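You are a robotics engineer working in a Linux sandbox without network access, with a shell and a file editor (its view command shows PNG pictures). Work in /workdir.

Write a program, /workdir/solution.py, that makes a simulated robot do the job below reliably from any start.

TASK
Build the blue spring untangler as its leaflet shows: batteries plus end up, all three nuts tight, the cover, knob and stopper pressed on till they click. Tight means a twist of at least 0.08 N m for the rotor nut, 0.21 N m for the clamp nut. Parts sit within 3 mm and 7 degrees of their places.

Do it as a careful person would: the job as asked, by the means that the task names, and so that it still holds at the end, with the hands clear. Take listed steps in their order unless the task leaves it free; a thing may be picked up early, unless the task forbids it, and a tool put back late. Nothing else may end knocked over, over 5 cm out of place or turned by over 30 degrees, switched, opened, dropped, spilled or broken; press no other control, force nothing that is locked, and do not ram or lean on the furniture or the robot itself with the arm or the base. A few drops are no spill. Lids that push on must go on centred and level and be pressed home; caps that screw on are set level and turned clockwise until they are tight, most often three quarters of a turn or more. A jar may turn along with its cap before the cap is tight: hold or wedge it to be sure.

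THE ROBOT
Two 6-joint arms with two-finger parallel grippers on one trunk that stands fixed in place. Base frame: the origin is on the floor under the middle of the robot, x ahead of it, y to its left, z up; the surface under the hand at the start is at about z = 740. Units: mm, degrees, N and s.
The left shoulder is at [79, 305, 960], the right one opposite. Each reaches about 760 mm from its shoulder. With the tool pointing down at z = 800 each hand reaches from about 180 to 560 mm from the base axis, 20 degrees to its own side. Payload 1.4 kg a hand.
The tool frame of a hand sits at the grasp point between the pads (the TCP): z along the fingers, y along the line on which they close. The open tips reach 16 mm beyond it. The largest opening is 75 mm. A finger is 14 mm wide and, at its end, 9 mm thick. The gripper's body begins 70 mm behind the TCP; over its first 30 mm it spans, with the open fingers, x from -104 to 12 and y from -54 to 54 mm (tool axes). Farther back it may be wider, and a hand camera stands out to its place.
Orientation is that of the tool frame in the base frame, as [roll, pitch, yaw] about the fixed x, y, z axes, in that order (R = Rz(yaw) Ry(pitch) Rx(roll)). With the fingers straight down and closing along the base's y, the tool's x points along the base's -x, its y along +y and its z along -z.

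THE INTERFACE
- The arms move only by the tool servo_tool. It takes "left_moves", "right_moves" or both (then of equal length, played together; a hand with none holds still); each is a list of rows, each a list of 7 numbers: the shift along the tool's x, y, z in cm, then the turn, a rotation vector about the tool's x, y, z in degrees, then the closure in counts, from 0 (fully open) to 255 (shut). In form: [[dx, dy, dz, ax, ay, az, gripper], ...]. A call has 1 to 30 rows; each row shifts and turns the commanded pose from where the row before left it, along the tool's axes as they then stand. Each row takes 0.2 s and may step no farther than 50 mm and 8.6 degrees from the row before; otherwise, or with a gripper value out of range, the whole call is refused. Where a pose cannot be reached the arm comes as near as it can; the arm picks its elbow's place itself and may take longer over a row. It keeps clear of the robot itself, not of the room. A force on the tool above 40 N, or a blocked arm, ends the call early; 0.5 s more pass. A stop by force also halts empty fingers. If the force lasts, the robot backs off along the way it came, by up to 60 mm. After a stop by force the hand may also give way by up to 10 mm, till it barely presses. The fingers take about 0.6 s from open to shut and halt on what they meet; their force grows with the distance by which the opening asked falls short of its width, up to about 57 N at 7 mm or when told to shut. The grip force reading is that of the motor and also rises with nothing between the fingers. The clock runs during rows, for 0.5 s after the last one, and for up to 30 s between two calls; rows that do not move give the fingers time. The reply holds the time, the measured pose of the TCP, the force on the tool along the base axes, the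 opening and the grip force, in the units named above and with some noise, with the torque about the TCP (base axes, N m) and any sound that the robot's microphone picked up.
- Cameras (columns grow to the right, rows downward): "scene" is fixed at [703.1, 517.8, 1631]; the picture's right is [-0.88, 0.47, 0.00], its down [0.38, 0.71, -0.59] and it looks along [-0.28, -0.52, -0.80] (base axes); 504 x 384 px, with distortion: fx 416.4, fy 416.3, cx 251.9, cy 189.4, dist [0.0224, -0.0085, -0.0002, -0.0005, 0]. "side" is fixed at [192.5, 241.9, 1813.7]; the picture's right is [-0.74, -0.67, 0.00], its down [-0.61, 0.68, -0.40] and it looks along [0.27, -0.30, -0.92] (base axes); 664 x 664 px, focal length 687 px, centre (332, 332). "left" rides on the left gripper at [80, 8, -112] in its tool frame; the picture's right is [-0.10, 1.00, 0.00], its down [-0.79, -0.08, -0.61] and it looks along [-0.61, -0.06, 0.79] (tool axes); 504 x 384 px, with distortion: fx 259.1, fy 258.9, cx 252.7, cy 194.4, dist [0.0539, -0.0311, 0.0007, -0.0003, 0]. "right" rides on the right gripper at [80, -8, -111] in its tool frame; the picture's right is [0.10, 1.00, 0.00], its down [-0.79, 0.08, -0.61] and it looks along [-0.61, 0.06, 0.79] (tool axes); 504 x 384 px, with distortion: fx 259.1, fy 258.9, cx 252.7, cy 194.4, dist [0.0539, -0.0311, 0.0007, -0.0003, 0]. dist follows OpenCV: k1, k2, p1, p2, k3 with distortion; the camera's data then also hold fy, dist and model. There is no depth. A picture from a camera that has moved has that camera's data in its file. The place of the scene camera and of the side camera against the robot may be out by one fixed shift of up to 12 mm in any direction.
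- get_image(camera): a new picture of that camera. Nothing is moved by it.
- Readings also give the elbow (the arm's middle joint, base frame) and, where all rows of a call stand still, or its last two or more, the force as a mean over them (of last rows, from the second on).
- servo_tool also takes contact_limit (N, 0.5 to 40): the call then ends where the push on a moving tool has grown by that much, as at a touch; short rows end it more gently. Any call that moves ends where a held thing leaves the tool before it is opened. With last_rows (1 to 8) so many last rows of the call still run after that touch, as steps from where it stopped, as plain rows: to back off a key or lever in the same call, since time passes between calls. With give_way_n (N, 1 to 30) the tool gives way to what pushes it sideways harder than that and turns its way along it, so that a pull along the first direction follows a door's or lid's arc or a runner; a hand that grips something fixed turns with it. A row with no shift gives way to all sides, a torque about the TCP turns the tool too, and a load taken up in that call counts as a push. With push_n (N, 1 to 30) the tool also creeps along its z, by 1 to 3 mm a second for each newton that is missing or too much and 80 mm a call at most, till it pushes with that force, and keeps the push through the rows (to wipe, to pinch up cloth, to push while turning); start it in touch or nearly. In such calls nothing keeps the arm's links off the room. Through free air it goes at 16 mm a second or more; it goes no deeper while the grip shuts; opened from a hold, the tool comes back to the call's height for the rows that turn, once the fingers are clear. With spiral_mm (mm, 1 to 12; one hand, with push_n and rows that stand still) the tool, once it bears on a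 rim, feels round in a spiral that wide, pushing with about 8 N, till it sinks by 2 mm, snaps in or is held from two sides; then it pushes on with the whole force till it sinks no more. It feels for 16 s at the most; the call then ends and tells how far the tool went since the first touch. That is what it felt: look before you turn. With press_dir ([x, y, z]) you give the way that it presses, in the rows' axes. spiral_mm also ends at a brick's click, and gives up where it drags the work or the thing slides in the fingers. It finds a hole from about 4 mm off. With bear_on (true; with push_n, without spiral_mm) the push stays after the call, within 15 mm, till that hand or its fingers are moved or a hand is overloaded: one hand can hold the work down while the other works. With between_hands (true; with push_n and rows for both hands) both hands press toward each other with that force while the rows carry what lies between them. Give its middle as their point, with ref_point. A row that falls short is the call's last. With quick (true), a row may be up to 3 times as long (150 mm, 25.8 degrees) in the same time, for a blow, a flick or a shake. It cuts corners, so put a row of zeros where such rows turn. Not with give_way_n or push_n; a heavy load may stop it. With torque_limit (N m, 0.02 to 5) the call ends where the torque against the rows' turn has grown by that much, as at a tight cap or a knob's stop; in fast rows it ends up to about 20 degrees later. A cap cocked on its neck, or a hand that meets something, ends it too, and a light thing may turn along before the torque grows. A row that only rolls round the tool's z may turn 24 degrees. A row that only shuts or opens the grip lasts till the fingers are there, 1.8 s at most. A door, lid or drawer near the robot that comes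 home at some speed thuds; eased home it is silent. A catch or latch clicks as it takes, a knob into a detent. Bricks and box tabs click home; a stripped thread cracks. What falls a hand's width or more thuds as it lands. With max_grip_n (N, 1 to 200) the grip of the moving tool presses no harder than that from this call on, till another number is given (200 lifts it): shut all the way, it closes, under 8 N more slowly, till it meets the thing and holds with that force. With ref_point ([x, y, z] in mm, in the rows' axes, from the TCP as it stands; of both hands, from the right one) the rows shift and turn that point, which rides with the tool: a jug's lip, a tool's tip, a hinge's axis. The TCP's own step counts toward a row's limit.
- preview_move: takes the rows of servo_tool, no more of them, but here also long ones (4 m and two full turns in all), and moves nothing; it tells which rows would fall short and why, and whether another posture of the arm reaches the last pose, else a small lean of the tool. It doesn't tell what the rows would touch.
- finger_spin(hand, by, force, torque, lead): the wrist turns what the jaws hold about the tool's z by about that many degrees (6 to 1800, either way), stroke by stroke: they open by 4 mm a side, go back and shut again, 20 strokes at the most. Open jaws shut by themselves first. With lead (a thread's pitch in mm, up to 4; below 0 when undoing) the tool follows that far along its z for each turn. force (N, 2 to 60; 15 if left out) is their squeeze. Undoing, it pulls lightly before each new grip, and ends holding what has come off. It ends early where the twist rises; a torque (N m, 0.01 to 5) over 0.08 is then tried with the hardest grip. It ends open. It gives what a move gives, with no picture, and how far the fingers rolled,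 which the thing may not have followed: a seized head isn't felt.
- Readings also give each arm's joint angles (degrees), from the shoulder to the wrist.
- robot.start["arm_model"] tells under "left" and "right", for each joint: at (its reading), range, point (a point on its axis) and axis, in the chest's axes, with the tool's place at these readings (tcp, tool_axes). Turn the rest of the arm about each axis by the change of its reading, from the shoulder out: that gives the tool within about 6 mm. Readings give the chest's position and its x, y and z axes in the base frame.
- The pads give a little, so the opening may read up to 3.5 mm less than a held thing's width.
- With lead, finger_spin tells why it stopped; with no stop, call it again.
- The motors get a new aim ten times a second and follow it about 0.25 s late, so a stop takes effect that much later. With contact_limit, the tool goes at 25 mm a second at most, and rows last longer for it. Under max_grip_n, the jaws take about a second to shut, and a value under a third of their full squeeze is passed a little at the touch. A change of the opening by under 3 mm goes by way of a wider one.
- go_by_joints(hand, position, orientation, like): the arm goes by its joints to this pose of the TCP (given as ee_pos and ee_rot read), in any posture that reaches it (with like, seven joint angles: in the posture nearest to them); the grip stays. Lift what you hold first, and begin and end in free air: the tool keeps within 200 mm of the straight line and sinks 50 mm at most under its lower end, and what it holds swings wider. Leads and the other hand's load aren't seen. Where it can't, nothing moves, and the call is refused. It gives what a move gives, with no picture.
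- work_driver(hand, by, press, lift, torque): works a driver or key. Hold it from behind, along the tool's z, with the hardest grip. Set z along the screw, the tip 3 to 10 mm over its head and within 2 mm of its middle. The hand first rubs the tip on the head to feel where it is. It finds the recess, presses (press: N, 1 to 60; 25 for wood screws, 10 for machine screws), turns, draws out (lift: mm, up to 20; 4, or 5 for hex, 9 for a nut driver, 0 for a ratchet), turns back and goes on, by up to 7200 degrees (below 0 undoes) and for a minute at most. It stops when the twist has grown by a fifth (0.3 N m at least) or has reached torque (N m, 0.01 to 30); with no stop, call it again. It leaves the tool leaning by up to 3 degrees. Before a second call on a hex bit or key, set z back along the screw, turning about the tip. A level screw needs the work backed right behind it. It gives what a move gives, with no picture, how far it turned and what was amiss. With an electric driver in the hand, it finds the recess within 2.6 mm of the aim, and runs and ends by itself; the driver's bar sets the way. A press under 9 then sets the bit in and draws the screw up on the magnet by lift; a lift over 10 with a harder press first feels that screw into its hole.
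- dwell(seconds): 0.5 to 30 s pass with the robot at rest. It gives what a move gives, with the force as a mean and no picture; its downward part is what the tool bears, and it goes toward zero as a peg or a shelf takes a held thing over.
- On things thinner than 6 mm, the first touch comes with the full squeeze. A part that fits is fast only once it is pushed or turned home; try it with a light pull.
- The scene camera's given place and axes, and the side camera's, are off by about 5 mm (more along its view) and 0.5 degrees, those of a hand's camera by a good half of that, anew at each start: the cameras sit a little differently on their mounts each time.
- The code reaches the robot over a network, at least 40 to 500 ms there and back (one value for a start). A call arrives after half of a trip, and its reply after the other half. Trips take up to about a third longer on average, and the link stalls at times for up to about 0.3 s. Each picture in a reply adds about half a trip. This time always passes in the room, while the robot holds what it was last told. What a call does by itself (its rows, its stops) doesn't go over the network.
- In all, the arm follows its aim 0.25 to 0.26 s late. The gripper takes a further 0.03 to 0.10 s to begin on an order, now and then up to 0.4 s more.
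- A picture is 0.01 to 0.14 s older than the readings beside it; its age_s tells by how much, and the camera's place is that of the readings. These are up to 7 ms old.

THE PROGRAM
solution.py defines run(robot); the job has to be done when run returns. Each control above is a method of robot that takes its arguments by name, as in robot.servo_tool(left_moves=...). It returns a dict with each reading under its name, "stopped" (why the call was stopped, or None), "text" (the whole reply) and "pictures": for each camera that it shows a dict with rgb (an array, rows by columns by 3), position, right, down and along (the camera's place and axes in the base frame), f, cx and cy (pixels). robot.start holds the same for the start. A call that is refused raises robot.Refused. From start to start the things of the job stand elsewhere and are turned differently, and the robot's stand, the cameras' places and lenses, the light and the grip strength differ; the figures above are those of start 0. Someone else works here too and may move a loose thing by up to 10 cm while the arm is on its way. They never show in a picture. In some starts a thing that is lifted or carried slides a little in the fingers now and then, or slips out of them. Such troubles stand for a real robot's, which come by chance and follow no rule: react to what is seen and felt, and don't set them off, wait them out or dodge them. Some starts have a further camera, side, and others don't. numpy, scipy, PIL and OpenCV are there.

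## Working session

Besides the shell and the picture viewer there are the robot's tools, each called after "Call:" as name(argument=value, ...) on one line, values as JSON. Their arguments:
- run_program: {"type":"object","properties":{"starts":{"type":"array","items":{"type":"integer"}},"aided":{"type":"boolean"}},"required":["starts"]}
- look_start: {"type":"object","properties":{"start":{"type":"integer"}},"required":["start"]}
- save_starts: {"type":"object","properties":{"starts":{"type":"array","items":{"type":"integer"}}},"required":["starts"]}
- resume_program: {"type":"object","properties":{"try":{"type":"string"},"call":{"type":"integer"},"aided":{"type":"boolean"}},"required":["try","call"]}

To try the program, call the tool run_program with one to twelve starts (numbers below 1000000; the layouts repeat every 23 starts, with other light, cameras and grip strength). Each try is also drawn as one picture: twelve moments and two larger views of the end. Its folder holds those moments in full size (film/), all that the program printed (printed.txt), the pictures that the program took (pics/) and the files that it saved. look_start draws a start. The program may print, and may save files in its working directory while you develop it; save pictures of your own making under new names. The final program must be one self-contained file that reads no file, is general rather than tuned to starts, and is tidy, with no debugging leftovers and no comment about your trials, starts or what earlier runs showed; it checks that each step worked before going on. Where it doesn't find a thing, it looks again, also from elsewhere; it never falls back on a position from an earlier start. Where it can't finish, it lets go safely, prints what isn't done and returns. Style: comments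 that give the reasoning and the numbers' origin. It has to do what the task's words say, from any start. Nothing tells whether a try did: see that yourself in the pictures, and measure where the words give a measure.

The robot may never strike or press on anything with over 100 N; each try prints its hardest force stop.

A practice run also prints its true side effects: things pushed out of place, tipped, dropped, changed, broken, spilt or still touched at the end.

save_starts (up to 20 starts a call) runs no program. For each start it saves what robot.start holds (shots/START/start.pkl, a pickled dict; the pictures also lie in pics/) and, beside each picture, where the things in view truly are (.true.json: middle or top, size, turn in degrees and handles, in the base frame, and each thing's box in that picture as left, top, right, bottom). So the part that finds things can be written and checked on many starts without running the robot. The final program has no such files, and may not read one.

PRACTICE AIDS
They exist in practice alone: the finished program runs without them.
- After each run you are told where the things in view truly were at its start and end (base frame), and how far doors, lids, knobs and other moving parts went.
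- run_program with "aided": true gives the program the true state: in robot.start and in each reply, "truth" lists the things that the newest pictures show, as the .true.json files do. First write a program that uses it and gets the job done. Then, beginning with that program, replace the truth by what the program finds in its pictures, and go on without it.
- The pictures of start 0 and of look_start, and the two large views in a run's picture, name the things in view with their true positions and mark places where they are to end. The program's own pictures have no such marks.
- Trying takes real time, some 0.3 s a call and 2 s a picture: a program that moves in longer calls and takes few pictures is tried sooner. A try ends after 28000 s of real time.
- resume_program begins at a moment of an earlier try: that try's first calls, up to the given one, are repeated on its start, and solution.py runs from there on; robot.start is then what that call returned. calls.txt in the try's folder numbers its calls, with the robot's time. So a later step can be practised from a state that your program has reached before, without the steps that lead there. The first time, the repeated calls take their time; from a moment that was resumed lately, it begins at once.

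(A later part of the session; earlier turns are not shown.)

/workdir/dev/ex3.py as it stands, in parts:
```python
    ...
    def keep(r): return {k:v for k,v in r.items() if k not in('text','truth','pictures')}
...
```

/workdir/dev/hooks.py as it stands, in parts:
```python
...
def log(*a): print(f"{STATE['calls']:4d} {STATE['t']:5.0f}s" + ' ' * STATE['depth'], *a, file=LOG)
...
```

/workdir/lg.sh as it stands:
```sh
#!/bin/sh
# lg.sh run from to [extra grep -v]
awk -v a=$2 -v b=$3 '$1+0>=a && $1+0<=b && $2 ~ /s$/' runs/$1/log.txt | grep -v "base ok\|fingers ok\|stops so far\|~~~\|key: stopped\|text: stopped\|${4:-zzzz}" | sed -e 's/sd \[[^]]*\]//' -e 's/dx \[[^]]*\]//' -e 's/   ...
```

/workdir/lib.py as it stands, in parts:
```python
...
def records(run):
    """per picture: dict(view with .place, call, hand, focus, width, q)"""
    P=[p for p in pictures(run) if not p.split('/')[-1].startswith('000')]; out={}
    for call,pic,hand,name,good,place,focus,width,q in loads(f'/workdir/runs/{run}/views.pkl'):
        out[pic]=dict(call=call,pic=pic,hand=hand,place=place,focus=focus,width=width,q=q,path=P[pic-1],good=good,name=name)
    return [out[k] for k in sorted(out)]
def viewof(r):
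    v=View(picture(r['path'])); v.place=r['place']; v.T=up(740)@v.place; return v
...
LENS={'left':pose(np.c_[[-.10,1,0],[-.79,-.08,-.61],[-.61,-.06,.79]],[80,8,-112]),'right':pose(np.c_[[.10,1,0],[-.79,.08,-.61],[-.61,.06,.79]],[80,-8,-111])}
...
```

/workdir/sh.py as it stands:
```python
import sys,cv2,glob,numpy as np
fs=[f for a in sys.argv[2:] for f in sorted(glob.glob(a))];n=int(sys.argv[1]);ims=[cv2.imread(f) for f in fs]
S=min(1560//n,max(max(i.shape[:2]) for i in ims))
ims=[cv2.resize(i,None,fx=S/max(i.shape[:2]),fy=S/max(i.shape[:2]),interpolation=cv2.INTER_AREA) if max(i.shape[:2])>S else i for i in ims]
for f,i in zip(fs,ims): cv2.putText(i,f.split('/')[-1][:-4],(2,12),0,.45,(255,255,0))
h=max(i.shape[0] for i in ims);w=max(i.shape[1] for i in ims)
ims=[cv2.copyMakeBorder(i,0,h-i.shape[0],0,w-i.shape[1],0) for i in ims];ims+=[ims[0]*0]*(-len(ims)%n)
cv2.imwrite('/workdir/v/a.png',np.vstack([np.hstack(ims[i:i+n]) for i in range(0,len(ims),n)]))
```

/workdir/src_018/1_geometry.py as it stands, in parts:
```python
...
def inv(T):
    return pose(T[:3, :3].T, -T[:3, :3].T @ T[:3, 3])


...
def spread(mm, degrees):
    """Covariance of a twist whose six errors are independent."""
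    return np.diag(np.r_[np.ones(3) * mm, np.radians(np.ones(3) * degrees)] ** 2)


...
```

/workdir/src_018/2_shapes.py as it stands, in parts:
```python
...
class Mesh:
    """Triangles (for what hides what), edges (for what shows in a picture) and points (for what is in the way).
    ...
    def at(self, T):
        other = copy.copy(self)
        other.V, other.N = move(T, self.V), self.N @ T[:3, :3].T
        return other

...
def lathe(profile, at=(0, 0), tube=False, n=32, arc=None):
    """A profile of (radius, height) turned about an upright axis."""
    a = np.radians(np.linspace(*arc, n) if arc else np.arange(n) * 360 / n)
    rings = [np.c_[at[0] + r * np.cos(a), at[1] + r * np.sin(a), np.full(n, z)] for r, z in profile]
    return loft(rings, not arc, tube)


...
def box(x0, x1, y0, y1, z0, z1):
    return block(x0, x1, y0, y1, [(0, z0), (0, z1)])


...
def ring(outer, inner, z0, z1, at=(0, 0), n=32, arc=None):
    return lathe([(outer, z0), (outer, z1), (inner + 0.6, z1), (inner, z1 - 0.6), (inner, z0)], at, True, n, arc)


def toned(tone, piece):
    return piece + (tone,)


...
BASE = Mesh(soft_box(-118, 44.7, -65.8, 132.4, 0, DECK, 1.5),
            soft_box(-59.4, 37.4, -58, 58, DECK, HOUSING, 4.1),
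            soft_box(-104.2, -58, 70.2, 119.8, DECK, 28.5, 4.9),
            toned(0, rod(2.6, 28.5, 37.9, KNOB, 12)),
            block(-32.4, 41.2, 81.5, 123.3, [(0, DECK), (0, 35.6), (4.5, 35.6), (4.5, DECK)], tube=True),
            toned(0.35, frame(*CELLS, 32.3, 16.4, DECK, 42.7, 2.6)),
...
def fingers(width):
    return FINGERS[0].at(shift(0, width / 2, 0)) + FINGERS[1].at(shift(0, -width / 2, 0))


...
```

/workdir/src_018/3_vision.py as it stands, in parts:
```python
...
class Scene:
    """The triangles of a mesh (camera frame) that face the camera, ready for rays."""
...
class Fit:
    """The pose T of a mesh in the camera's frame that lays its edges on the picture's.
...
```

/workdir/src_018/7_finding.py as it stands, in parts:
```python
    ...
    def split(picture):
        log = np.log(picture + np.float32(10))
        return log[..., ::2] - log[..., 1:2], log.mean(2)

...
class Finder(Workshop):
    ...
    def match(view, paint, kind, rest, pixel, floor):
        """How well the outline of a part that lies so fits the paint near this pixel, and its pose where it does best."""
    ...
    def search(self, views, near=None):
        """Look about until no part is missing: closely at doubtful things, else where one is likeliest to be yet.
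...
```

View /workdir/v/a.png

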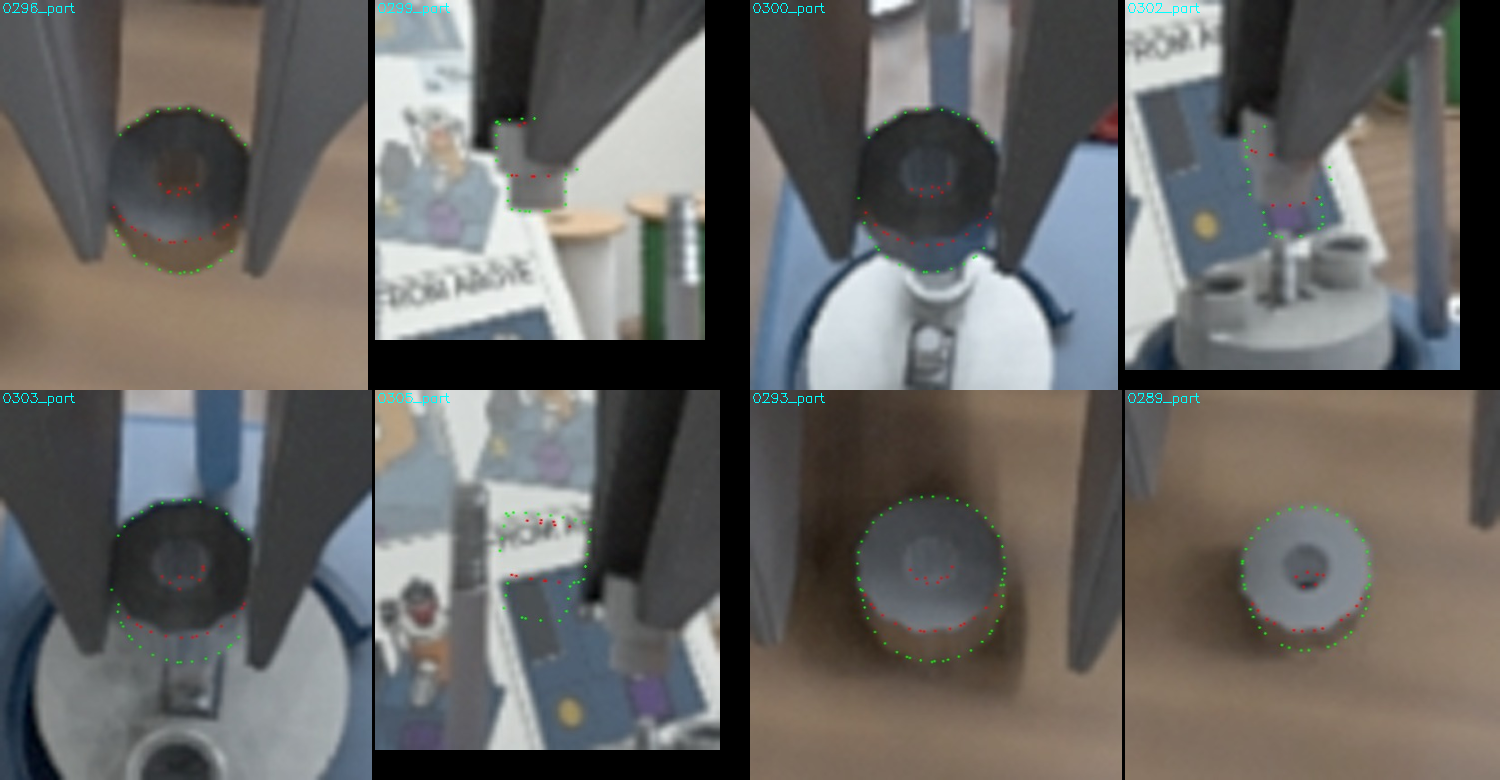

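```bash
cd /workdir && cat > sl.py <<'EOF'
import re,glob,numpy as np
np.set_printoptions(precision=1,suppress=True,linewidth=200)
pat=re.compile(r'\s*(\d+)\s+\d+s\s+([lr]) part (ok |BAD) sh (\S+) pr (\S+) n (\d+) d (\d+) dx \[([^]]*)\] sd \[([^]]*)\].*err \[([^]]*)\]')
V=lambda s:np.array(s.split(),float)
Z=[]
for f in sorted(glob.glob('runs/01[678]_*/log.txt')):
    prev=None;kind=''
    for l in open(f):
        k=re.search(r' (take|screw|insert) (.*)',l)
        if k: kind=k.group(2).strip()
        m=pat.match(l)
        if not m: continue
        c=dict(call=m[1],h=m[2],ok=m[3],sh=float(m[4]),pr=float(m[5]),n=int(m[6]),d=m[7],dx=V(m[8]),sd=V(m[9]),err=V(m[10]))
        if c['ok']=='ok ': Z.append((np.abs(c['dx']/np.maximum(c['sd'],.3)).max(),f[5:17],c['call'],kind,c['sh'],c['n'],c['dx'],c['err']))
        if prev and prev['call']==c['call']:
            if np.abs(c['dx'][:3]).max()>1.5 or np.abs(c['dx'][3:5]).max()>2.5: print(f[5:17],c['call'],kind,c['h'],c['d'],prev['ok'],prev['sh'],prev['pr'],'>',c['ok'],c['sh'],c['pr'],c['n'],'dx',c['dx'],'err',prev['err'],c['err'])
        prev=c
z=np.array([x[0] for x in Z]); print(len(z),np.percentile(z,[50,90,99,99.7]))
for x in sorted(Z,key=lambda x:-x[0])[:25]: print(f'{x[0]:.1f}',*x[1:])
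EOF
python3 sl.py | cut -c1-190
```

```text
016_start73/ 56 battery cover r 362 ok  0.64 0.54 > ok  0.97 0.82 75 dx [-1.2  0.7  0.6  0.3  4.3  0.2] err [ 0.4 -2.7  0.7] [ 0.2 -2.1  1.2]
016_start76/ 144 chute r 173 ok  0.66 0.5 > ok  0.69 0.53 177 dx [-1.9 -0.1 -2.8 -0.1  1.7 -0.2] err [-2.4 -2.3 -1.3] [-1.  -1.9 -4.1]
016_start76/ 146 chute r 169 BAD 0.53 0.42 > BAD 0.53 0.43 181 dx [ 2.1 -0.1  3.7  0.  -1.9 -0.3] err [-1.2 -1.4 -7.1] [-1.2 -1.4 -7.1]
016_start78/ 138 chute r 154 ok  0.59 0.49 > ok  0.59 0.49 208 dx [ 1.8  0.1 -0.2  0.3  1.3  0.1] err [-2.4 -0.1  0. ] [-0.3  0.1 -0.2]
016_start88/ 159 cup r 155 ok  0.57 0.52 > ok  0.62 0.57 305 dx [ 1.6  0.  -0.4  0.2 -0.9  0. ] err [-1.3 -0.1  0.6] [ 0.  -0.1  0.2]
017_start104 268 rotor nut r 301 ok  0.67 0.54 > ok  0.66 0.54 38 dx [-3.4  1.8 -5.4  0.5  1.   0. ] err [ 0.8 -1.2 -1.9] [ 0.6  2.5 -7.3]
017_start104 269 rotor nut l 161 BAD 0.24 0.22 > ok  0.87 0.84 87 dx [ 3.2 -1.8  6.1 -1.3 -1.9 -0. ] err [ 2.   1.8 -7.2] [ 2.  -1.6 -1.2]
017_start92/ 195 rotor l 302 ok  0.69 0.54 > ok  0.69 0.54 53 dx [ 0.9  5.1 -0.3  0.1 -0.1 -0. ] err [4.6 3.4 1.2] [ 3.7 -1.7  1. ]
018_start116 843 plate r 149 BAD 0.2 0.17 > ok  0.89 0.78 338 dx [ 0.3 -0.2 -3.9  0.4 -0.3 -0.4] err [-0.7 -1.3  2.6] [-0.4 -1.5 -1.3]
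018_start118 111 clamp nut r 145 BAD 0.36 0.33 > BAD 0.46 0.42 136 dx [-8.9 -5.2  2.8 -5.6  9.4 -0. ] err [ 0.3 -0.6 -0.7] [ 0.3 -0.6 -0.7]
018_start118 363 spacer r 320 BAD 0.54 0.51 > ok  0.66 0.62 24 dx [-1.7  0.6 -1.2  0.3  0.9 -0. ] err [0.8 2.2 1. ] [-0.9  2.2 -0.3]
018_start118 767 drum l 309 BAD 0.46 0.45 > ok  0.77 0.75 193 dx [  1.2  -1.5 -11.6   0.1   0.4  -0.4] err [ 2.6  2.9 11.9] [3.8 1.3 0.4]
018_start118 784 drum r 178 BAD 0.42 0.4 > ok  0.67 0.62 384 dx [-0.2 -2.6 -0.1 -2.9  0.  -0.1] err [2.  3.1 0.1] [ 2.  2. -0.]
018_start118 795 drum l 320 BAD 0.55 0.51 > ok  0.67 0.64 199 dx [ 0.1 -3.6 -0.6 -3.1  0.4 -0.1] err [2.4 3.6 0.3] [ 2.7  1.7 -0.3]
018_start118 810 drum r 171 BAD 0.38 0.34 > ok  0.65 0.61 386 dx [-0.4 -4.2  0.1 -3.7  0.4  0.2] err [2.1 2.6 0. ] [1.9 0.3 0.1]
018_start118 823 drum r 170 BAD 0.47 0.44 > ok  0.71 0.67 395 dx [-0.4 -2.4 -0.1 -3.6  0.1  0. ] err [1.8 3.2 0.4] [1.7 2.6 0.3]
018_start118 895 chute r 176 BAD 0.51 0.43 > ok  0.69 0.54 173 dx [-5.1  0.  -6.9  0.1  4.1 -0.3] err [-2.8  0.9 -0. ] [ 0.4  3.5 -6.9]
018_start118 930 chute r 328 ok  0.66 0.54 > ok  0.7 0.6 120 dx [-0.5 -0.2 -0.2  0.   2.6  0. ] err [ 1.5  1.9 -0.5] [ 1.6  1.7 -0.7]
018_start120 358 rotor nut r 370 BAD 0.54 0.41 > BAD 0.39 0.34 33 dx [-0.6  0.1 -3.7  0.4  0.9 -0. ] err [ 0.6 -2.6  0.7] [ 0.6 -2.6  0.7]
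018_start120 777 drum l 304 BAD 0.36 0.33 > ok  0.74 0.69 165 dx [ -0.9  -1.5 -22.3   5.5  -2.3  -0.8] err [ 6.9 -1.4 21.2] [ 4.6 -5.8 -1. ]
018_start120 783 drum r 186 BAD 0.38 0.36 > ok  0.76 0.7 401 dx [ 1.6  8.7 -1.   8.5 -1.6 -0.5] err [ 9.8 -5.   3.2] [10.8 -0.7  2.2]
018_start120 864 chute r 156 ok  0.57 0.48 > ok  0.55 0.47 218 dx [-1.8 -0.1 -0.1 -0.1  1.5  0.1] err [ 3.2 -0.1  0.2] [ 1.8 -0.1  0.2]
018_start125 204 spacer l 313 BAD 0.48 0.45 > ok  0.85 0.79 27 dx [ -0.8  -1.9  -0.9 -10.2   3.7   0. ] err [ 0.5  1.1 -0.2] [-0.6  1.2 -1.2]
018_start125 301 rotor nut r 157 ok  0.58 0.55 > ok  0.62 0.58 66 dx [ 1.4  0.1 -2.2  0.1 -2.5 -0. ] err [-1.8  1.2 -0.1] [-1.7  0.2 -2.2]
018_start125 308 rotor nut r 156 BAD 0.52 0.43 > BAD 0.52 0.42 71 dx [-0.4  0.  -0.4  0.1  3.8  0. ] err [-2.5  1.9 -0.4] [-2.5  1.9 -0.4]
018_start125 312 rotor nut l 316 ok  0.68 0.53 > ok  0.56 0.45 42 dx [ 2.4 -0.  -6.1  0.1 -5.   0.1] err [-1.6  1.2 -0.4] [-1.6 -0.2 -6.5]
018_start125 313 rotor nut r 157 BAD 0.44 0.37 > BAD 0.48 0.39 65 dx [-0.8  0.2  3.4  0.2  4.5 -0. ] err [-2.5 -0.1 -6. ] [-2.5 -0.1 -6. ]
018_start125 316 rotor nut l 293 BAD 0.45 0.39 > BAD 0.47 0.41 51 dx [-29.3  -0.1  17.9   0.1  12.3   0. ] err [-1.6  0.7 -6. ] [-1.6  0.7 -6. ]
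018_start125 317 rotor nut r 153 BAD 0.53 0.45 > ok  0.58 0.47 67 dx [-1.3 -0.1  8.  -0.1  0.  -0. ] err [-2.3  1.  -6.3] [-2.4  2.2  1.7]
018_start125 765 plate l 304 BAD 0.45 0.37 > ok  0.9 0.77 157 dx [ 0.7  0.  -4.9  6.5 -6.6 -0.2] err [-1.  -0.4  4.6] [-1.2 -0.1 -0.4]
018_start127 312 rotor nut r 314 ok  0.59 0.55 > ok  0.68 0.59 31 dx [-0.8  0.5 -0.2  1.7  2.9  0. ] err [ 2.5 -0.3 -0.6] [ 2.6  0.1 -0.7]
018_start127 686 chute l 145 ok  0.59 0.49 > ok  0.69 0.56 244 dx [-3.3  0.1  1.1  0.  -0.2  0.4] err [ 3.7 -0.9 -0.2] [ 0.3 -0.8  1. ]
018_start128 335 rotor nut r 373 ok  0.67 0.52 > ok  0.59 0.48 37 dx [ 0.2 -0.3 -3.1  0.4  0.4 -0. ] err [ 0.3  1.  -0.4] [ 0.8  1.  -3.5]
018_start128 338 rotor nut r 372 ok  0.55 0.44 > ok  0.56 0.47 43 dx [-4.2  3.4 -5.4  1.6  1.9 -0. ] err [ 1.4  0.5 -1.5] [-3.7  0.4 -6.9]
018_start128 339 rotor nut l 159 BAD 0.26 0.19 > ok  0.84 0.78 82 dx [ 5.4 -4.7  5.1 -1.9 -2.1 -0. ] err [-4.4  0.2 -5.7] [ 2.5  0.1 -1. ]
018_start128 344 rotor nut r 370 ok  0.55 0.47 > ok  0.62 0.5 42 dx [-4.4  3.6 -5.4  2.5  2.9 -0. ] err [ 2.3  2.7 -2.1] [-2.8  2.6 -7.4]
018_start128 345 rotor nut l 159 BAD 0.27 0.23 > ok  0.88 0.8 82 dx [ 5.1 -4.4  4.6 -2.9 -3.4  0. ] err [-4.5  0.7 -5.3] [ 1.8  0.6 -1.1]
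018_start129 807 chute l 153 ok  0.63 0.51 > ok  0.68 0.6 223 dx [ 0.4  0.1  0.1 -0.3 -5.3  0.4] err [-0.2 -1.2 -1.4] [-1.1 -1.1 -1.4]
018_start129 809 chute r 320 BAD 0.46 0.38 > ok  0.75 0.65 119 dx [ 0.4 -0.3 -0.3 -0.   5.7 -0. ] err [-1.  -0.7 -0.6] [ 0.7 -1.  -1. ]
018_start129 810 chute l 153 ok  0.56 0.49 > ok  0.66 0.59 225 dx [-1.1  0.2  0.2 -0.1 -3.4  0.2] err [ 0.8 -1.7 -1.4] [-1.  -1.6 -1.1]
018_start136 119 battery l 165 BAD 0.45 0.44 > ok  0.97 0.94 188 dx [-1.  -0.5 -3.1 -0.   0.6 -0.2] err [ 1.3 -1.8  3.5] [ 0.6 -1.3  0.4]
018_start136 329 rotor nut l 364 ok  0.59 0.52 > ok  0.62 0.54 32 dx [-0.   0.2 -0.4  2.6  0.   0. ] err [ 1.4 -2.5  0.5] [ 1.2 -2.5  0.1]
4254 [0.7 1.5 3.2 4.6]
7.6 018_start122 601 cup 0.69 325 [-2.6  8.1  3.9  3.8  0.6 -0.6] [-4.8  2.8  1.3]
7.4 018_start120 207 battery cover 0.96 237 [-2.8 -6.8  8.1  0.4  0.8  0.6] [-3.3 -5.6  2.1]
6.7 017_start113 248 cup 0.68 338 [ 2.6 -1.5  0.1  0.1 -4.  -0.8] [ 0.5  1.  -0.7]
6.2 018_start128 205 battery cover 0.95 221 [ 4.1  2.8  6.8 -0.5 -0.5 -0. ] [-3.6 -4.   1.7]
5.6 018_start132 612 cup 0.91 305 [-4.2  0.1  5.6 -0.5  1.1 -0.4] [-2.   4.1  1.1]
5.3 018_start133 570 cup 0.85 337 [-2.9 -1.5  4.8 -0.7  1.1 -0.3] [2.2 0.8 1.1]
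5.3 017_start94/ 37 drum 0.93 422 [-16.4 -12.1   0.6  -0.8  -0.2  -0.6] [ 8.   2.7 -0.1]
5.2 018_start120 777 drum 0.74 165 [ -0.9  -1.5 -22.3   5.5  -2.3  -0.8] [ 4.6 -5.8 -1. ]
5.0 018_start133 634 drum 0.93 444 [ 3.9  2.1  4.7  1.4 -0.7 10.1] [2.8 1.8 1.3]
5.0 018_start136 118 battery 0.84 76 [-0.1 -0.  -2.5 -0.1  0.1 -0. ] [ 1.3 -1.4  2.5]
4.9 018_start128 705 chute 0.82 256 [ 2.4 -0.5  4.9  0.2 -0.7 -0.1] [-4.4  5.4  1.3]
4.8 018_start122 214 spacer 0.86 70 [-0.5 -4.4 -2.9  0.1 -0.3 -0. ] [-4.3 -2.6  1.1]
4.7 018_start122 657 cup 0.9 160 [-1.  -0.1  1.4 -0.1 -0.3  0. ] [-1.4  0.8  2.4]
4.6 018_start120 778 drum 0.77 407 [ 3.2  4.4 -1.1 -0.6 -1.4 -1.2] [ 8.1 -1.6  1.2]
4.6 018_start129 734 chute 0.94 300 [-0.2  3.2 -0.4  0.4 -0.4 -0.4] [-5.  -5.5  0.4]
4.6 018_start120 815 drum 0.6 140 [ 1.3 -7.3 -2.3 -0.  -0.2 -0.4] [13.  -3.7  2.9]
4.5 018_start122 636 cup 0.81 155 [ 0.3  0.4 -1.8 -0.4  0.  -0.1] [-10.3   0.8   2.9]
4.2 018_start116 259 battery cover 0.99 224 [ 4.1 -1.7  5.5  0.5 -0.6 -0.6] [0.8 3.3 0.7]
4.0 018_start122 489 peg 1.0 63 [-0.1  2.8  0.2  0.  -0.1  0. ] [-2.7 -1.2  0.1]
4.0 018_start122 603 cup 0.62 315 [-0.7  2.4  0.7 -0.1  0.1  0.1] [-6.4  2.4  1.9]
4.0 018_start122 632 cup 0.73 278 [-0.4  0.6 -0.7 -1.2  0.1 -0.4] [-10.2   0.7   3.5]
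4.0 018_start125 603 cup 0.88 336 [ 2.4 -0.7  4.4  0.3 -1.2 -0.5] [-3.4  3.4  0.5]
4.0 018_start133 597 cup 0.71 341 [ 2.4 -0.8 -0.3  0.4 -2.5  1.7] [-0.1 -2.  -0. ]
3.9 018_start128 747 plate 0.94 295 [-3.   4.3  0.  -0.2  0.5 -0.7] [-4.  -2.5  0.8]
3.8 018_start118 878 drum 0.92 355 [ 1.   0.2  1.2  0.2 -2.3 -1.1] [3.5 2.6 0.1]
```

```bash
cd /workdir && ./lg.sh 018_start118 742 800 "settle calls\|travel\|park" | cut -c1-170 | head -48; echo; ./lg.sh 018_start120 755 800 "settle calls\|travel\|park" | cut -c1-170 | head -50
```

```text
 742 1975s r part ok sh 0.89 pr 0.78 n 117 d 324 -> [-91. -0.5 11.6] lean 1.3 yaw 178.1 | err [-1.6 1.7 0.9] true tilt 0 yaw -174
 743 1975s l part ok sh 0.90 pr 0.82 n 291 d 192 -> [-91.2 -0.6 11.6] lean 0.8 yaw 178.5 | err [-1.9 1. 0.8] true tilt 0 yaw -174
 743 1975s STEP 10 drum cpu 339
 743 1975s do drum
 743 1975s inspect drum
 747 1991s prove drum 0.77 [ 59.4 -138.8 -0.2] lean 0.5 yaw -122.4 | err [-1.8 -2.3 -0.4] true tilt 0 yaw -85
 747 1991s plan drum drum drum right cost 2 -39/35>84/35 open 70/70 tcp [-0.7 -3.9 56. ] final True cpu 348
 747 1991s take drum 
 751 2006s r part ok sh 0.87 pr 0.81 n 353 d 223 -> [ 61.5 -138.9 0.7] lean 0.2 yaw -122.8 | err [ 0. -2.3 0.5] true tilt 0 yaw -85
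 754 2014s r part ok sh 0.84 pr 0.78 n 393 d 187 -> [ 62.8 -138.5 0.4] lean 0.3 yaw -122.4 | err [ 1. -2.2 0.2] true tilt 0 yaw -85
 759 2025s r part ok sh 0.75 pr 0.71 n 392 d 173 -> [ 62.2 -138.6 0.2] lean 0.3 yaw -122.2 | err [ 0.6 -2.2 0. ] true tilt 0 yaw -85
 761 2030s grip 0 w 52.2 force 26.6
 763 2033s r part ok sh 0.80 pr 0.75 n 385 d 174 -> [ 59.2 -139.1 42.9] lean 0.9 yaw -128.5 | err [-0.8 -1.6 0.7] true tilt 0 yaw -85
 763 2033s insert drum 
 765 2076s watch 
 766 2082s align 3.0
 767 2082s l part BAD sh 0.46 pr 0.45 n 154 d 307 -> [ -0.9 -0.5 129.1] lean 0.3 yaw 0.1 | err [ 2.6 2.9 11.9] true tilt 0 yaw 47
 767 2082s l part ok sh 0.77 pr 0.75 n 193 d 309 -> [ 0.1 -2. 117.6] lean 0.1 yaw -0.3 | err [3.8 1.3 0.4] true tilt 0 yaw 47
 768 2082s r part ok sh 0.63 pr 0.58 n 378 d 180 -> [ -1.3 -1.6 117.3] lean 0.4 yaw -0.8 | err [2.8 1.8 0.1] true tilt 0 yaw 47
 771 2091s align 1.8
 772 2091s l part ok sh 0.77 pr 0.73 n 193 d 310 -> [ 1.1 -0.1 117. ] lean 0.2 yaw -0.0 | err [ 1.8 1.6 -0.2] true tilt 1 yaw 48
 773 2091s r part ok sh 0.63 pr 0.59 n 380 d 180 -> [ 1.5 -0. 117.6] lean 0.3 yaw -0.2 | err [2.2 1.9 0.4] true tilt 1 yaw 48
 775 2098s align 1.5
 776 2098s l part ok sh 0.68 pr 0.63 n 199 d 319 -> [ 0.8 -1.1 80.5] lean 0.1 yaw -0.2 | err [1.9 2.8 0.3] true tilt 2 yaw 48
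 777 2098s r part ok sh 0.61 pr 0.56 n 378 d 180 -> [ 0.9 -1. 80.7] lean 0.4 yaw -0.1 | err [1.8 3.1 0.5] true tilt 2 yaw 48
 778 2103s bear [-2. -1.7 65.8] lean 0.7 yaw -0.1 w 51.4 F [-3.9, -2.6, -1.8]
 779 2105s bear [ 0.1 2.1 62.8] lean 0.5 yaw -0.3 w 51.4 F [-5.5, -1.9, 0.8]
 780 2110s bear [ 0.2 0.7 62.2] lean 0.4 yaw 0.0 w 51.4 F [4.8, 2.1, 8.1]
 782 2116s align 1.5
 783 2116s l part ok sh 0.63 pr 0.59 n 199 d 319 -> [ 0.3 -0.1 78.2] lean 0.2 yaw -0.1 | err [ 2.2 2.5 -0. ] true tilt 3 yaw 48
 784 2116s r part BAD sh 0.42 pr 0.40 n 374 d 180 -> [ 0.1 0.5 78.3] lean 0.1 yaw 0.1 | err [2. 3.1 0.1] true tilt 3 yaw 48
 784 2116s r part ok sh 0.67 pr 0.62 n 384 d 178 -> [ 0. -2.1 78.2] lean 2.9 yaw -0.0 | err [ 2. 2. -0.] true tilt 3 yaw 48
 788 2124s l part ok sh 0.69 pr 0.64 n 196 d 319 -> [ 1.4 -0. 81.8] lean 0.2 yaw -0.0 | err [2.2 2.7 0.6] true tilt 0 yaw 48
 789 2124s r part ok sh 0.68 pr 0.62 n 384 d 178 -> [ 1.5 -0. 82. ] lean 0.2 yaw 0.0 | err [2.3 2.7 0.8] true tilt 0 yaw 48
 790 2130s bear [-1.6 -1.7 69.1] lean 0.6 yaw -0.4 w 51.4 F [1.2, 0.0, -0.3]
 791 2132s bear [ 1.3 1.6 63.5] lean 0.7 yaw 0.1 w 51.3 F [5.6, 1.6, 4.3]
 792 2137s bear [-0.6 0.8 62.2] lean 0.5 yaw 0.1 w 51.3 F [5.9, 1.3, 8.2]
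 794 2143s align 1.5
 795 2143s l part BAD sh 0.55 pr 0.51 n 199 d 319 -> [ 0.8 1.1 80.5] lean 0.1 yaw -0.0 | err [2.4 3.6 0.3] true tilt 3 yaw 48
 795 2143s l part ok sh 0.67 pr 0.64 n 199 d 320 -> [ 0.9 -2.5 79.9] lean 3.3 yaw -0.1 | err [ 2.7 1.7 -0.3] true tilt 3 yaw 48
 796 2143s r part ok sh 0.65 pr 0.60 n 389 d 175 -> [-0.1 -2.4 80.1] lean 3.6 yaw -0.1 | err [ 1.9 2. -0.2] true tilt 3 yaw 48
 800 2152s l part ok sh 0.68 pr 0.64 n 193 d 319 -> [ 1.4 -0.4 82.3] lean 0.3 yaw -0.1 | err [2.1 2. 0.1] true tilt 0 yaw 48

 755 2102s grip 62 w 62.1 force 0.1
 756 2106s confirm cup left
 757 2106s r part ok sh 0.89 pr 0.80 n 121 d 318 -> [-90.6 0. 11.8] lean 1.3 yaw 1.8 | err [-0.8 -3.2 1. ] true tilt 0 yaw -179
 758 2106s l part ok sh 0.83 pr 0.70 n 270 d 189 -> [-91.2 0.4 11.7] lean 0.9 yaw 0.1 | err [-1.3 -3.1 0.9] true tilt 0 yaw -179
 758 2106s STEP 10 drum cpu 324
 758 2106s do drum
 758 2106s inspect drum
 762 2118s prove drum 0.82 [ -81.7 -362. 1.2] lean 0.4 yaw -74.9 | err [-7.7 -9.5 1. ] true tilt 0 yaw -74
 762 2118s plan drum drum drum right cost 5 -7/46>68/46 open 70/70 tcp [-2.1 -5.6 55. ] final True cpu 331
 762 2118s take drum 
 765 2127s r part ok sh 0.98 pr 0.94 n 260 d 228 -> [ -81.8 -361.5 0.7] lean 0.6 yaw -75.4 | err [-7.8 -8.9 0.5] true tilt 0 yaw -74
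 767 2132s r part ok sh 0.81 pr 0.76 n 415 d 176 -> [ -80.9 -361.3 0.6] lean 0.6 yaw -74.7 | err [-6.9 -8.7 0.4] true tilt 0 yaw -74
 769 2135s r part ok sh 0.85 pr 0.79 n 403 d 166 -> [ -80.8 -361.2 0.4] lean 0.6 yaw -74.8 | err [-6.8 -8.6 0.2] true tilt 0 yaw -74
 770 2137s grip 0 w 52.2 force 26.9
 772 2141s r part ok sh 0.85 pr 0.79 n 381 d 166 -> [ -84.3 -361.4 40.5] lean 1.1 yaw -75.7 | err [-5.7 -7.8 1.3] true tilt 1 yaw -74
 772 2141s insert drum 
 775 2187s watch 
 776 2191s align 3.0
 777 2191s l part BAD sh 0.36 pr 0.33 n 156 d 300 -> [ -3.8 -2.9 130.4] lean 1.0 yaw 0.0 | err [ 6.9 -1.4 21.2] true tilt 6 yaw -2
 777 2191s l part ok sh 0.74 pr 0.69 n 165 d 304 -> [ -4.9 -4.5 108.3] lean 5.1 yaw -0.8 | err [ 4.6 -5.8 -1. ] true tilt 6 yaw -2
 778 2191s r base BAD sh 0.45 pr 0.41 n 325 d 257 
 778 2191s r part ok sh 0.77 pr 0.73 n 407 d 178 -> [ -6.3 -3.5 110.5] lean 5.4 yaw -1.9 | err [ 8.1 -1.6 1.2] true tilt 6 yaw -2
 778 2191s SETBACK out of reach
 778 2191s recover
 781 2198s put_away
 783 2202s r part BAD sh 0.38 pr 0.36 n 404 d 178 -> [-19.4 -13.7 135.5] lean 3.9 yaw -2.0 | err [ 9.8 -5. 3.2] true tilt 13 yaw -3
 783 2202s r part ok sh 0.76 pr 0.70 n 401 d 186 -> [-17.4 -5.1 135.1] lean 12.4 yaw -2.7 | err [10.8 -0.7 2.2] true tilt 13 yaw -3
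 783 2202s set_down 69.2
 785 2208s r part ok sh 0.82 pr 0.76 n 406 d 185 -> [-169.2 55.5 49.3] lean 1.4 yaw -15.6 | err [5.4 1. 1.1] true tilt 1 yaw -16
 787 2215s bear [-178.9 52.6 1.2] lean 0.1 yaw -15.2 w 51.1 F [1.1, 0.9, 1.3]
 787 2215s let_go 69.2
 789 2217s grip 69 w 68.7 force 0.0
 792 2227s inspect drum
 797 2257s prove drum 0.82 [-176.7 52.9 -0.7] lean 0.4 yaw -15.6 | err [ 3.6 3.1 -0.9] true tilt 0 yaw -15
 797 2257s plan drum drum drum right cost 5 52/49>68/49 open 70/70 tcp [-2.4 -6.6 54. ] final True cpu 391
 797 2257s take drum 
 800 2266s r part ok sh 0.91 pr 0.83 n 401 d 185 -> [-174.8 52.5 0.8] lean 0.1 yaw -16.6 | err [5.4 2.7 0.6] true tilt 0 yaw -15
```

```bash
cd /workdir && awk '$1>=769 && $1<=783' runs/018_start120/log.txt | sed -e 's/  */ /g' | cut -c1-230; echo; awk '$1>=759 && $1<=768' runs/018_start118/log.txt | sed -e 's/  */ /g' | cut -c1-230; python3 sh.py 4 runs/018_start120/fits/0772_part.jpg runs/018_start120/fits/0777_part.jpg runs/018_start120/fits/0778_part.jpg runs/018_start120/fits/0783_part.jpg runs/018_start118/fits/0763_part.jpg runs/018_start118/fits/0767_part.jpg runs/018_start118/fits/0768_part.jpg runs/018_start118/fits/0751_part.jpg
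```

```text
 769 2135s r part ok sh 0.85 pr 0.79 n 403 d 166 dx [-0.2 0.3 -0.9 -0.1 0.1 -0.1] sd [0.7 0.6 0.5 0.2 0.2 0.5] -> [ -80.8 -361.2 0.4] lean 0.6 yaw -74.8 | err [-6.8 -8.6 0.2] true tilt 0 yaw -74
 770 2137s grip 0 w 52.2 force 26.9
 771 2141s settle calls 1 miss 3.5 sag [-1. -3. -1. -1. 1. 1.]
 772 2141s r part ok sh 0.85 pr 0.79 n 381 d 166 dx [ 0.2 -0. 0.6 -0. 0.2 -1. ] sd [1.3 2.3 1.5 1.9 1.2 4.1] -> [ -84.3 -361.4 40.5] lean 1.1 yaw -75.7 | err [-5.7 -7.8 1.3] true tilt 1 yaw -74
 772 2141s insert drum 
 773 2147s park left 
 775 2187s settle calls 2 miss 4.0 sag [-0. -1. -6. -3. 1. 1.]
 775 2187s travel right [30.5 58.1 36.6 40.3 27.3 33. ] miss 4.0
 775 2187s watch 
 776 2191s travel left [-10.9 6.5 130.3 -11.5 -24.3 -8.6] miss 2.7
 776 2191s align 3.0
 777 2191s l base ok sh 0.73 pr 0.63 n 511 d 345 dx [-0.2 -1. -2.2 0. 0.1 -0.3] sd [1.6 2.1 1.1 0.3 0.3 0.4]
 777 2191s l part BAD sh 0.36 pr 0.33 n 156 d 300 dx [-3.6 -4.7 -1.3 -0.8 0.2 0. ] sd [1.7 2.4 1.4 1.5 0.7 0.7] -> [ -3.8 -2.9 130.4] lean 1.0 yaw 0.0 | err [ 6.9 -1.4 21.2] true tilt 6 yaw -2
 777 2191s l part ok sh 0.74 pr 0.69 n 165 d 304 dx [ -0.9 -1.5 -22.3 5.5 -2.3 -0.8] sd [3. 7. 4.3 5.8 2.2 0.9] -> [ -4.9 -4.5 108.3] lean 5.1 yaw -0.8 | err [ 4.6 -5.8 -1. ] true tilt 6 yaw -2
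 778 2191s r base BAD sh 0.45 pr 0.41 n 325 d 257 dx [ 3.4 3.5 0.3 0.7 0. -0.8] sd [1.3 1.6 0.8 0.3 0.3 0.3]
 778 2191s r base ok sh 0.69 pr 0.61 n 326 d 256 dx [ 5.3 2.8 2.4 0. 0.3 -0.1] sd [6.1 6.2 0.8 0.3 0.3 3. ]
 778 2191s r part ok sh 0.77 pr 0.73 n 407 d 178 dx [ 3.2 4.4 -1.1 -0.6 -1.4 -1.2] sd [0.7 1.3 0.7 0.7 0.5 0.7] -> [ -6.3 -3.5 110.5] lean 5.4 yaw -1.9 | err [ 8.1 -1.6 1.2] true tilt 6 yaw -2
 778 2191s SETBACK out of reach
 778 2191s recover
 780 2197s park left 
 781 2198s put_away
 782 2202s settle calls 1 miss 2.2 sag [ 0. -3. -5. -1. 2. 0.]
 783 2202s r base ok sh 0.54 pr 0.50 n 303 d 286 dx [ 2.8 3.5 2.5 -0. -0.2 -0.1] sd [1.3 1.6 0.7 0.2 0.2 0.3]
 783 2202s r part BAD sh 0.38 pr 0.36 n 404 d 178 dx [ 0.5 1.5 1.6 -0.1 -0.2 0.2] sd [0.2 0.3 0.3 0.2 0.2 0.4] -> [-19.4 -13.7 135.5] lean 3.9 yaw -2.0 | err [ 9.8 -5. 3.2] true tilt 13 yaw -3
 783 2202s r part ok sh 0.76 pr 0.70 n 401 d 186 dx [ 1.6 8.7 -1. 8.5 -1.6 -0.5] sd [2.5 6.6 4.1 5.6 2.1 0.7] -> [-17.4 -5.1 135.1] lean 12.4 yaw -2.7 | err [10.8 -0.7 2.2] true tilt 13 yaw -3
 783 2202s set_down 69.2

 759 2025s r base ok sh 0.95 pr 0.80 n 117 d 124 dx [ 0.7 0.3 -0.2 0. 0.4 0.1] sd [1.3 2.1 0.8 0.2 0.2 0.3]
 759 2025s r part ok sh 0.75 pr 0.71 n 392 d 173 dx [ 0.5 -1. -0.6 -0.2 0. 0.2] sd [0.5 0.6 0.5 0.2 0.2 0.9] -> [ 62.2 -138.6 0.2] lean 0.3 yaw -122.2 | err [ 0.6 -2.2 0. ] true tilt 0 yaw -85
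 760 2028s settle calls 1 miss 0.4 sag [-0. -1. -3. 2. 0. -0.]
 761 2030s grip 0 w 52.2 force 26.6
 762 2033s settle calls 1 miss 0.8 sag [-0. -3. -1. 0. 0. 1.]
 763 2033s r base ok sh 0.78 pr 0.65 n 98 d 164 dx [ 0.5 -0.1 -0. -0.2 -0. 0.1] sd [1.1 1.2 0.8 0.2 0.2 0.3]
 763 2033s r part ok sh 0.80 pr 0.75 n 385 d 174 dx [ 0. -0.4 -0.2 -0. -0.2 -6. ] sd [1.1 2.4 1.5 2. 1. 4.1] -> [ 59.2 -139.1 42.9] lean 0.9 yaw -128.5 | err [-0.8 -1.6 0.7] true tilt 0 yaw -85
 763 2033s insert drum 
 763 2033s park left 
 765 2076s settle calls 2 miss 2.5 sag [-0. -0. -1. -2. 1. -0.]
 765 2076s travel right [27.7 54.9 38.8 66.1 32. 59.3] miss 2.5
 765 2076s watch 
 766 2082s travel left [-47. 0.5 136.6 -9.8 25.5 18.3] miss 3.1
 766 2082s align 3.0
 767 2082s l base ok sh 0.87 pr 0.81 n 508 d 351 dx [ 1.4 0.9 -1.5 -0.1 0.1 0.3] sd [1.4 1.8 1.1 0.3 0.3 0.3]
 767 2082s l part BAD sh 0.46 pr 0.45 n 154 d 307 dx [ 1. -1.9 -0.9 -0.8 0.2 -0.2] sd [1.5 2.1 1.4 1.5 0.5 1.8] -> [ -0.9 -0.5 129.1] lean 0.3 yaw 0.1 | err [ 2.6 2.9 11.9] true tilt 0 yaw 47
 767 2082s l part ok sh 0.77 pr 0.75 n 193 d 309 dx [ 1.2 -1.5 -11.6 0.1 0.4 -0.4] sd [2. 7.3 4.2 6.1 1.3 1.9] -> [ 0.1 -2. 117.6] lean 0.1 yaw -0.3 | err [3.8 1.3 0.4] true tilt 0 yaw 47
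 768 2082s r base ok sh 0.68 pr 0.59 n 515 d 270 dx [ 3.2 0.7 1.4 0.3 -0.2 -0. ] sd [1.2 1.3 0.8 0.3 0.3 0.3]
 768 2082s r part ok sh 0.63 pr 0.58 n 378 d 180 dx [-0.5 -0.7 -0.8 0.4 0.1 -0.3] sd [0.5 0.7 0.6 0.6 0.4 1.3] -> [ -1.3 -1.6 117.3] lean 0.4 yaw -0.8 | err [2.8 1.8 0.1] true tilt 0 yaw 47
```

View /workdir/v/a.png

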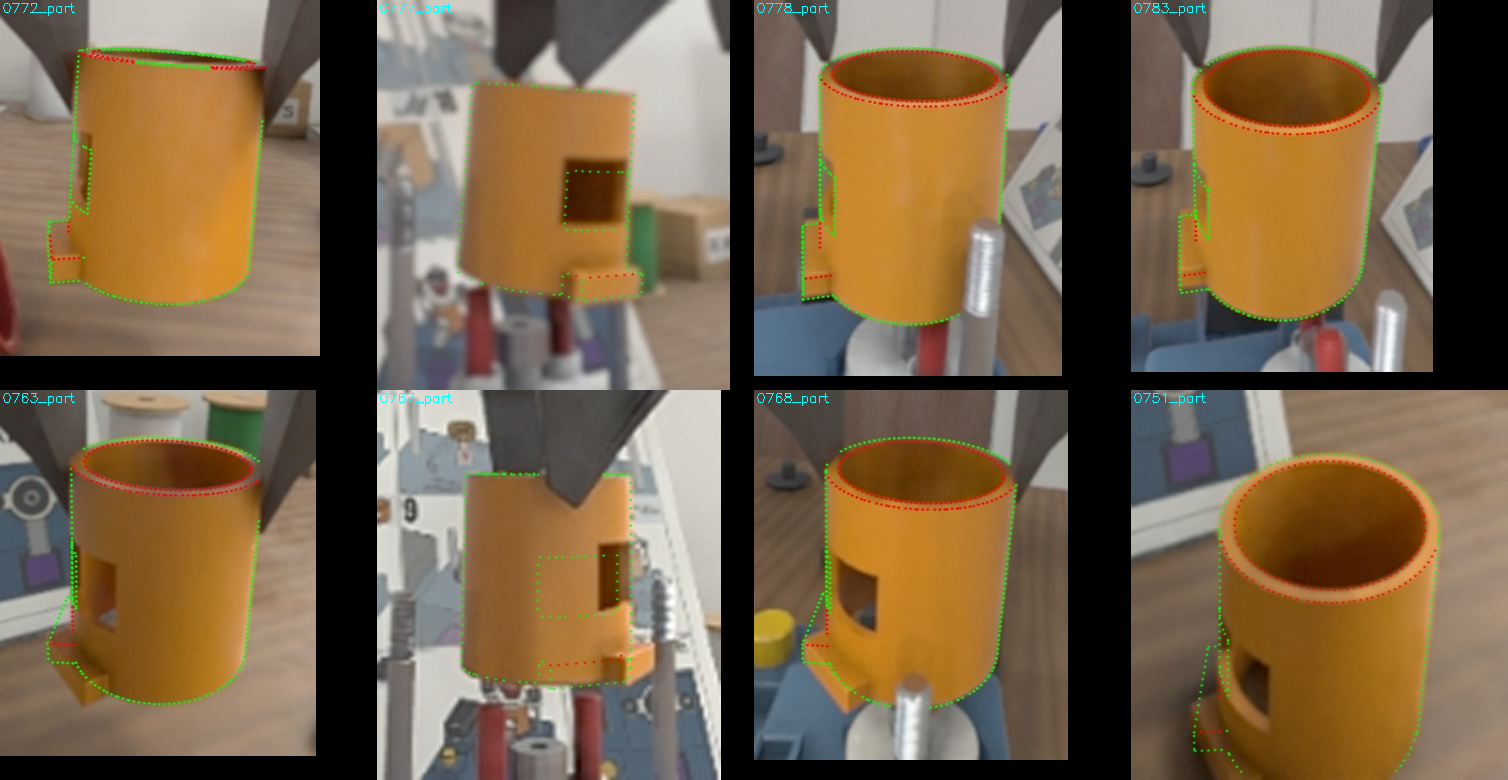

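```bash
cd /workdir && cat > d1.py <<'EOF'
from lib import *
runs=[r.split('/')[-1] for r in sorted(glob.glob('runs/018_*'))]
def gather(name):
    out=[]
    for run in runs:
        for r in records(run):
            if r['name']=='part' and r['focus'] and r['focus'][0]==name and not(run.endswith('118') and name=='drum'): out.append((run,r))
    return out
def score(items,mesh,masks=None):
    S=[]
    for v,T,sc in items:
        f=Fit(v,mesh,T,spread(1,1.5),sc,None,(2,1.4,1,.7),2.0); S.append((f.share,f.proof,f.count))
    return np.array(S)
def items(name,keep=lambda r:True):
    out=[]
    for run,r in gather(name):
        if not keep(r): continue
        v=viewof(r); T=inv(r['place'])@r['focus'][1]
        F=(fingers(r['width'])).at(inv(LENS[r['hand']]))
        out.append((v,T,Scene(F+BASE.at(inv(r['place'])))))
    return out
if __name__=='__main__':
    I=items('drum',lambda r:r['good'])[::2]; print(len(I))
    def drum(z0,z1,a,tx=32,ty=12.5,tz=6.3): return Mesh(lathe([(27, 0), (27, 59.6), (23.5, 59.6), (23.5, 0)], tube=True, n=48), box(-tx, -23.5, -ty, ty, 0, tz),
            toned(0, lathe([(27.05, z0), (27.05, z1), (23.45, z1), (23.45, z0)], tube=True, n=9, arc=(180-a, 180+a))))
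    p=[19.8,39.6,29,32,12.5,6.3]; print('old',score(I,drum(18.4,35.5,29)).mean(0)*1000)
    for k,vals in ((0,(17,18,19,20,21)),(1,(37,38,39,40,41)),(2,(24,26,28,30,32)),(3,(31,32,33)),(4,(11.5,12.5,13.5)),(5,(5.3,6.3,7.3))):
        R=[score(I,drum(*p[:k],x,*p[k+1:]))[:,1].mean()*1000 for x in vals]; print(k,vals,np.round(R,1)); p[k]=vals[int(np.argmax(R))]
    I=items('rotor nut'); print(len(I))
    for t1,t2 in ((.7,1),(0,0),(0,1)):
        S=score(I,Mesh(toned(t1, lathe([(6.3, 0), (6.3, 7.6)], n=20)), toned(t2,ring(8.9, 2.6, 7.6, 18, n=24)))); S=S[S[:,2]>=20]; print(t1,t2,np.percentile(S[:,0],[2,10,25,50])*100,np.percentile(S[:,1],[2,10,25,50])*100)
EOF
time python3 d1.py
```

```text
77
old [   843.8    795.3 353649.4]
0 (17, 18, 19, 20, 21) [803.8 807.6 810.8 812.2 810.9]
1 (37, 38, 39, 40, 41) [800.  804.5 812.6 806.5 799.9]
2 (24, 26, 28, 30, 32) [799.7 806.4 811.  812.1 804.7]
3 (31, 32, 33) [799.7 812.1 784. ]
4 (11.5, 12.5, 13.5) [805.5 812.1 802.1]
5 (5.3, 6.3, 7.3) [794.7 812.1 818. ]
253
0.7 1 [43.2 55.9 77.1 86. ] [38.  49.1 69.3 76.7]
0 0 [50.8 64.8 85.7 91.9] [44.6 57.5 74.3 82. ]
0 1 [44.6 58.6 82.6 90.1] [38.2 51.3 73.  81.1]
real	1m10.195s
user	1m8.064s
sys	0m1.995s
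```

```bash
cd /workdir && cat > sl2.py <<'EOF'
import re,glob,numpy as np
np.set_printoptions(precision=1,suppress=True,linewidth=200)
rows=[]
for f in sorted(glob.glob('runs/01[78]_*/log.txt')):
    L=open(f).read().split('\n'); 
    for i,l in enumerate(L):
        m=re.match(r'\s*(\d+)\s+(\d+)s\s+insert (.*)',l)
        if not m: continue
        plan=[x for x in L[max(0,i-40):i] if ' plan ' in x]
        for x in L[i+1:i+25]:
            k=re.match(r'\s*(\d+)\s+(\d+)s\s+[lr] part .*err \[([^]]*)\]',x)
            if k: rows.append((m[3].strip(),f[5:17],int(k[2])-int(m[2]),float(k[3].split()[2]),re.sub(r'.* cost \d+ | open.*tcp| final.*',' ',plan[-1]) if plan else '')); break
for r in sorted(rows):
    if r[0]=='drum' or r[2]>35 or abs(r[3])>3: print(*r)
EOF
python3 sl2.py | cut -c1-120
```

```text
drum 017_start102 27 -0.4  -92/25>70/25  [-0.7 -1.9 56. ] 
drum 017_start106 15 -0.6  -35/30>-61/30  [-1.5  2.6 56. ] 
drum 017_start113 23 0.2  -20/30>71/30  [-1.  -2.8 56. ] 
drum 017_start94/ 19 0.0  10/15>69/15  [ 0.  0. 56.] 
drum 017_start99/ 23 -0.6  -67/40>70/40  [-1.7 -4.7 55. ] 
drum 018_start116 17 -0.5  -24/40>79/40  [-1.7 -4.7 55. ] 
drum 018_start118 12 0.8  -38/35>-66/35  [-1.4  3.8 56. ] 
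drum 018_start118 49 11.9  -39/35>84/35  [-0.7 -3.9 56. ] 
drum 018_start120 14 0.5  52/49>68/49  [-2.4 -6.6 54. ] 
drum 018_start120 50 21.2  -7/46>68/46  [-2.1 -5.6 55. ] 
drum 018_start122 19 0.2  -121/30>-59/30  [-1.5  2.6 56. ] 
drum 018_start125 17 0.4  -37/30>65/30  [-1.5 -2.6 56. ] 
drum 018_start127 21 0.6  95/20>-71/20  [-0.3  0.9 56. ] 
drum 018_start128 13 1.0  87/40>70/40  [-1.7 -4.7 55. ] 
drum 018_start129 15 0.3  -34/30>-60/30  [-1.5  2.6 56. ] 
drum 018_start132 14 0.4  -21/46>75/46  [-2.1 -5.6 55. ] 
drum 018_start133 14 0.5  89/25>60/25  [-1.  -1.7 56. ] 
plate 018_start125 14 4.6  -49/30>45/30  [ 2.3  1.9 20. ] 
rotor 017_start105 39 0.2  81/20>-81/20  [ 0.2 -1.  20. ] 
```

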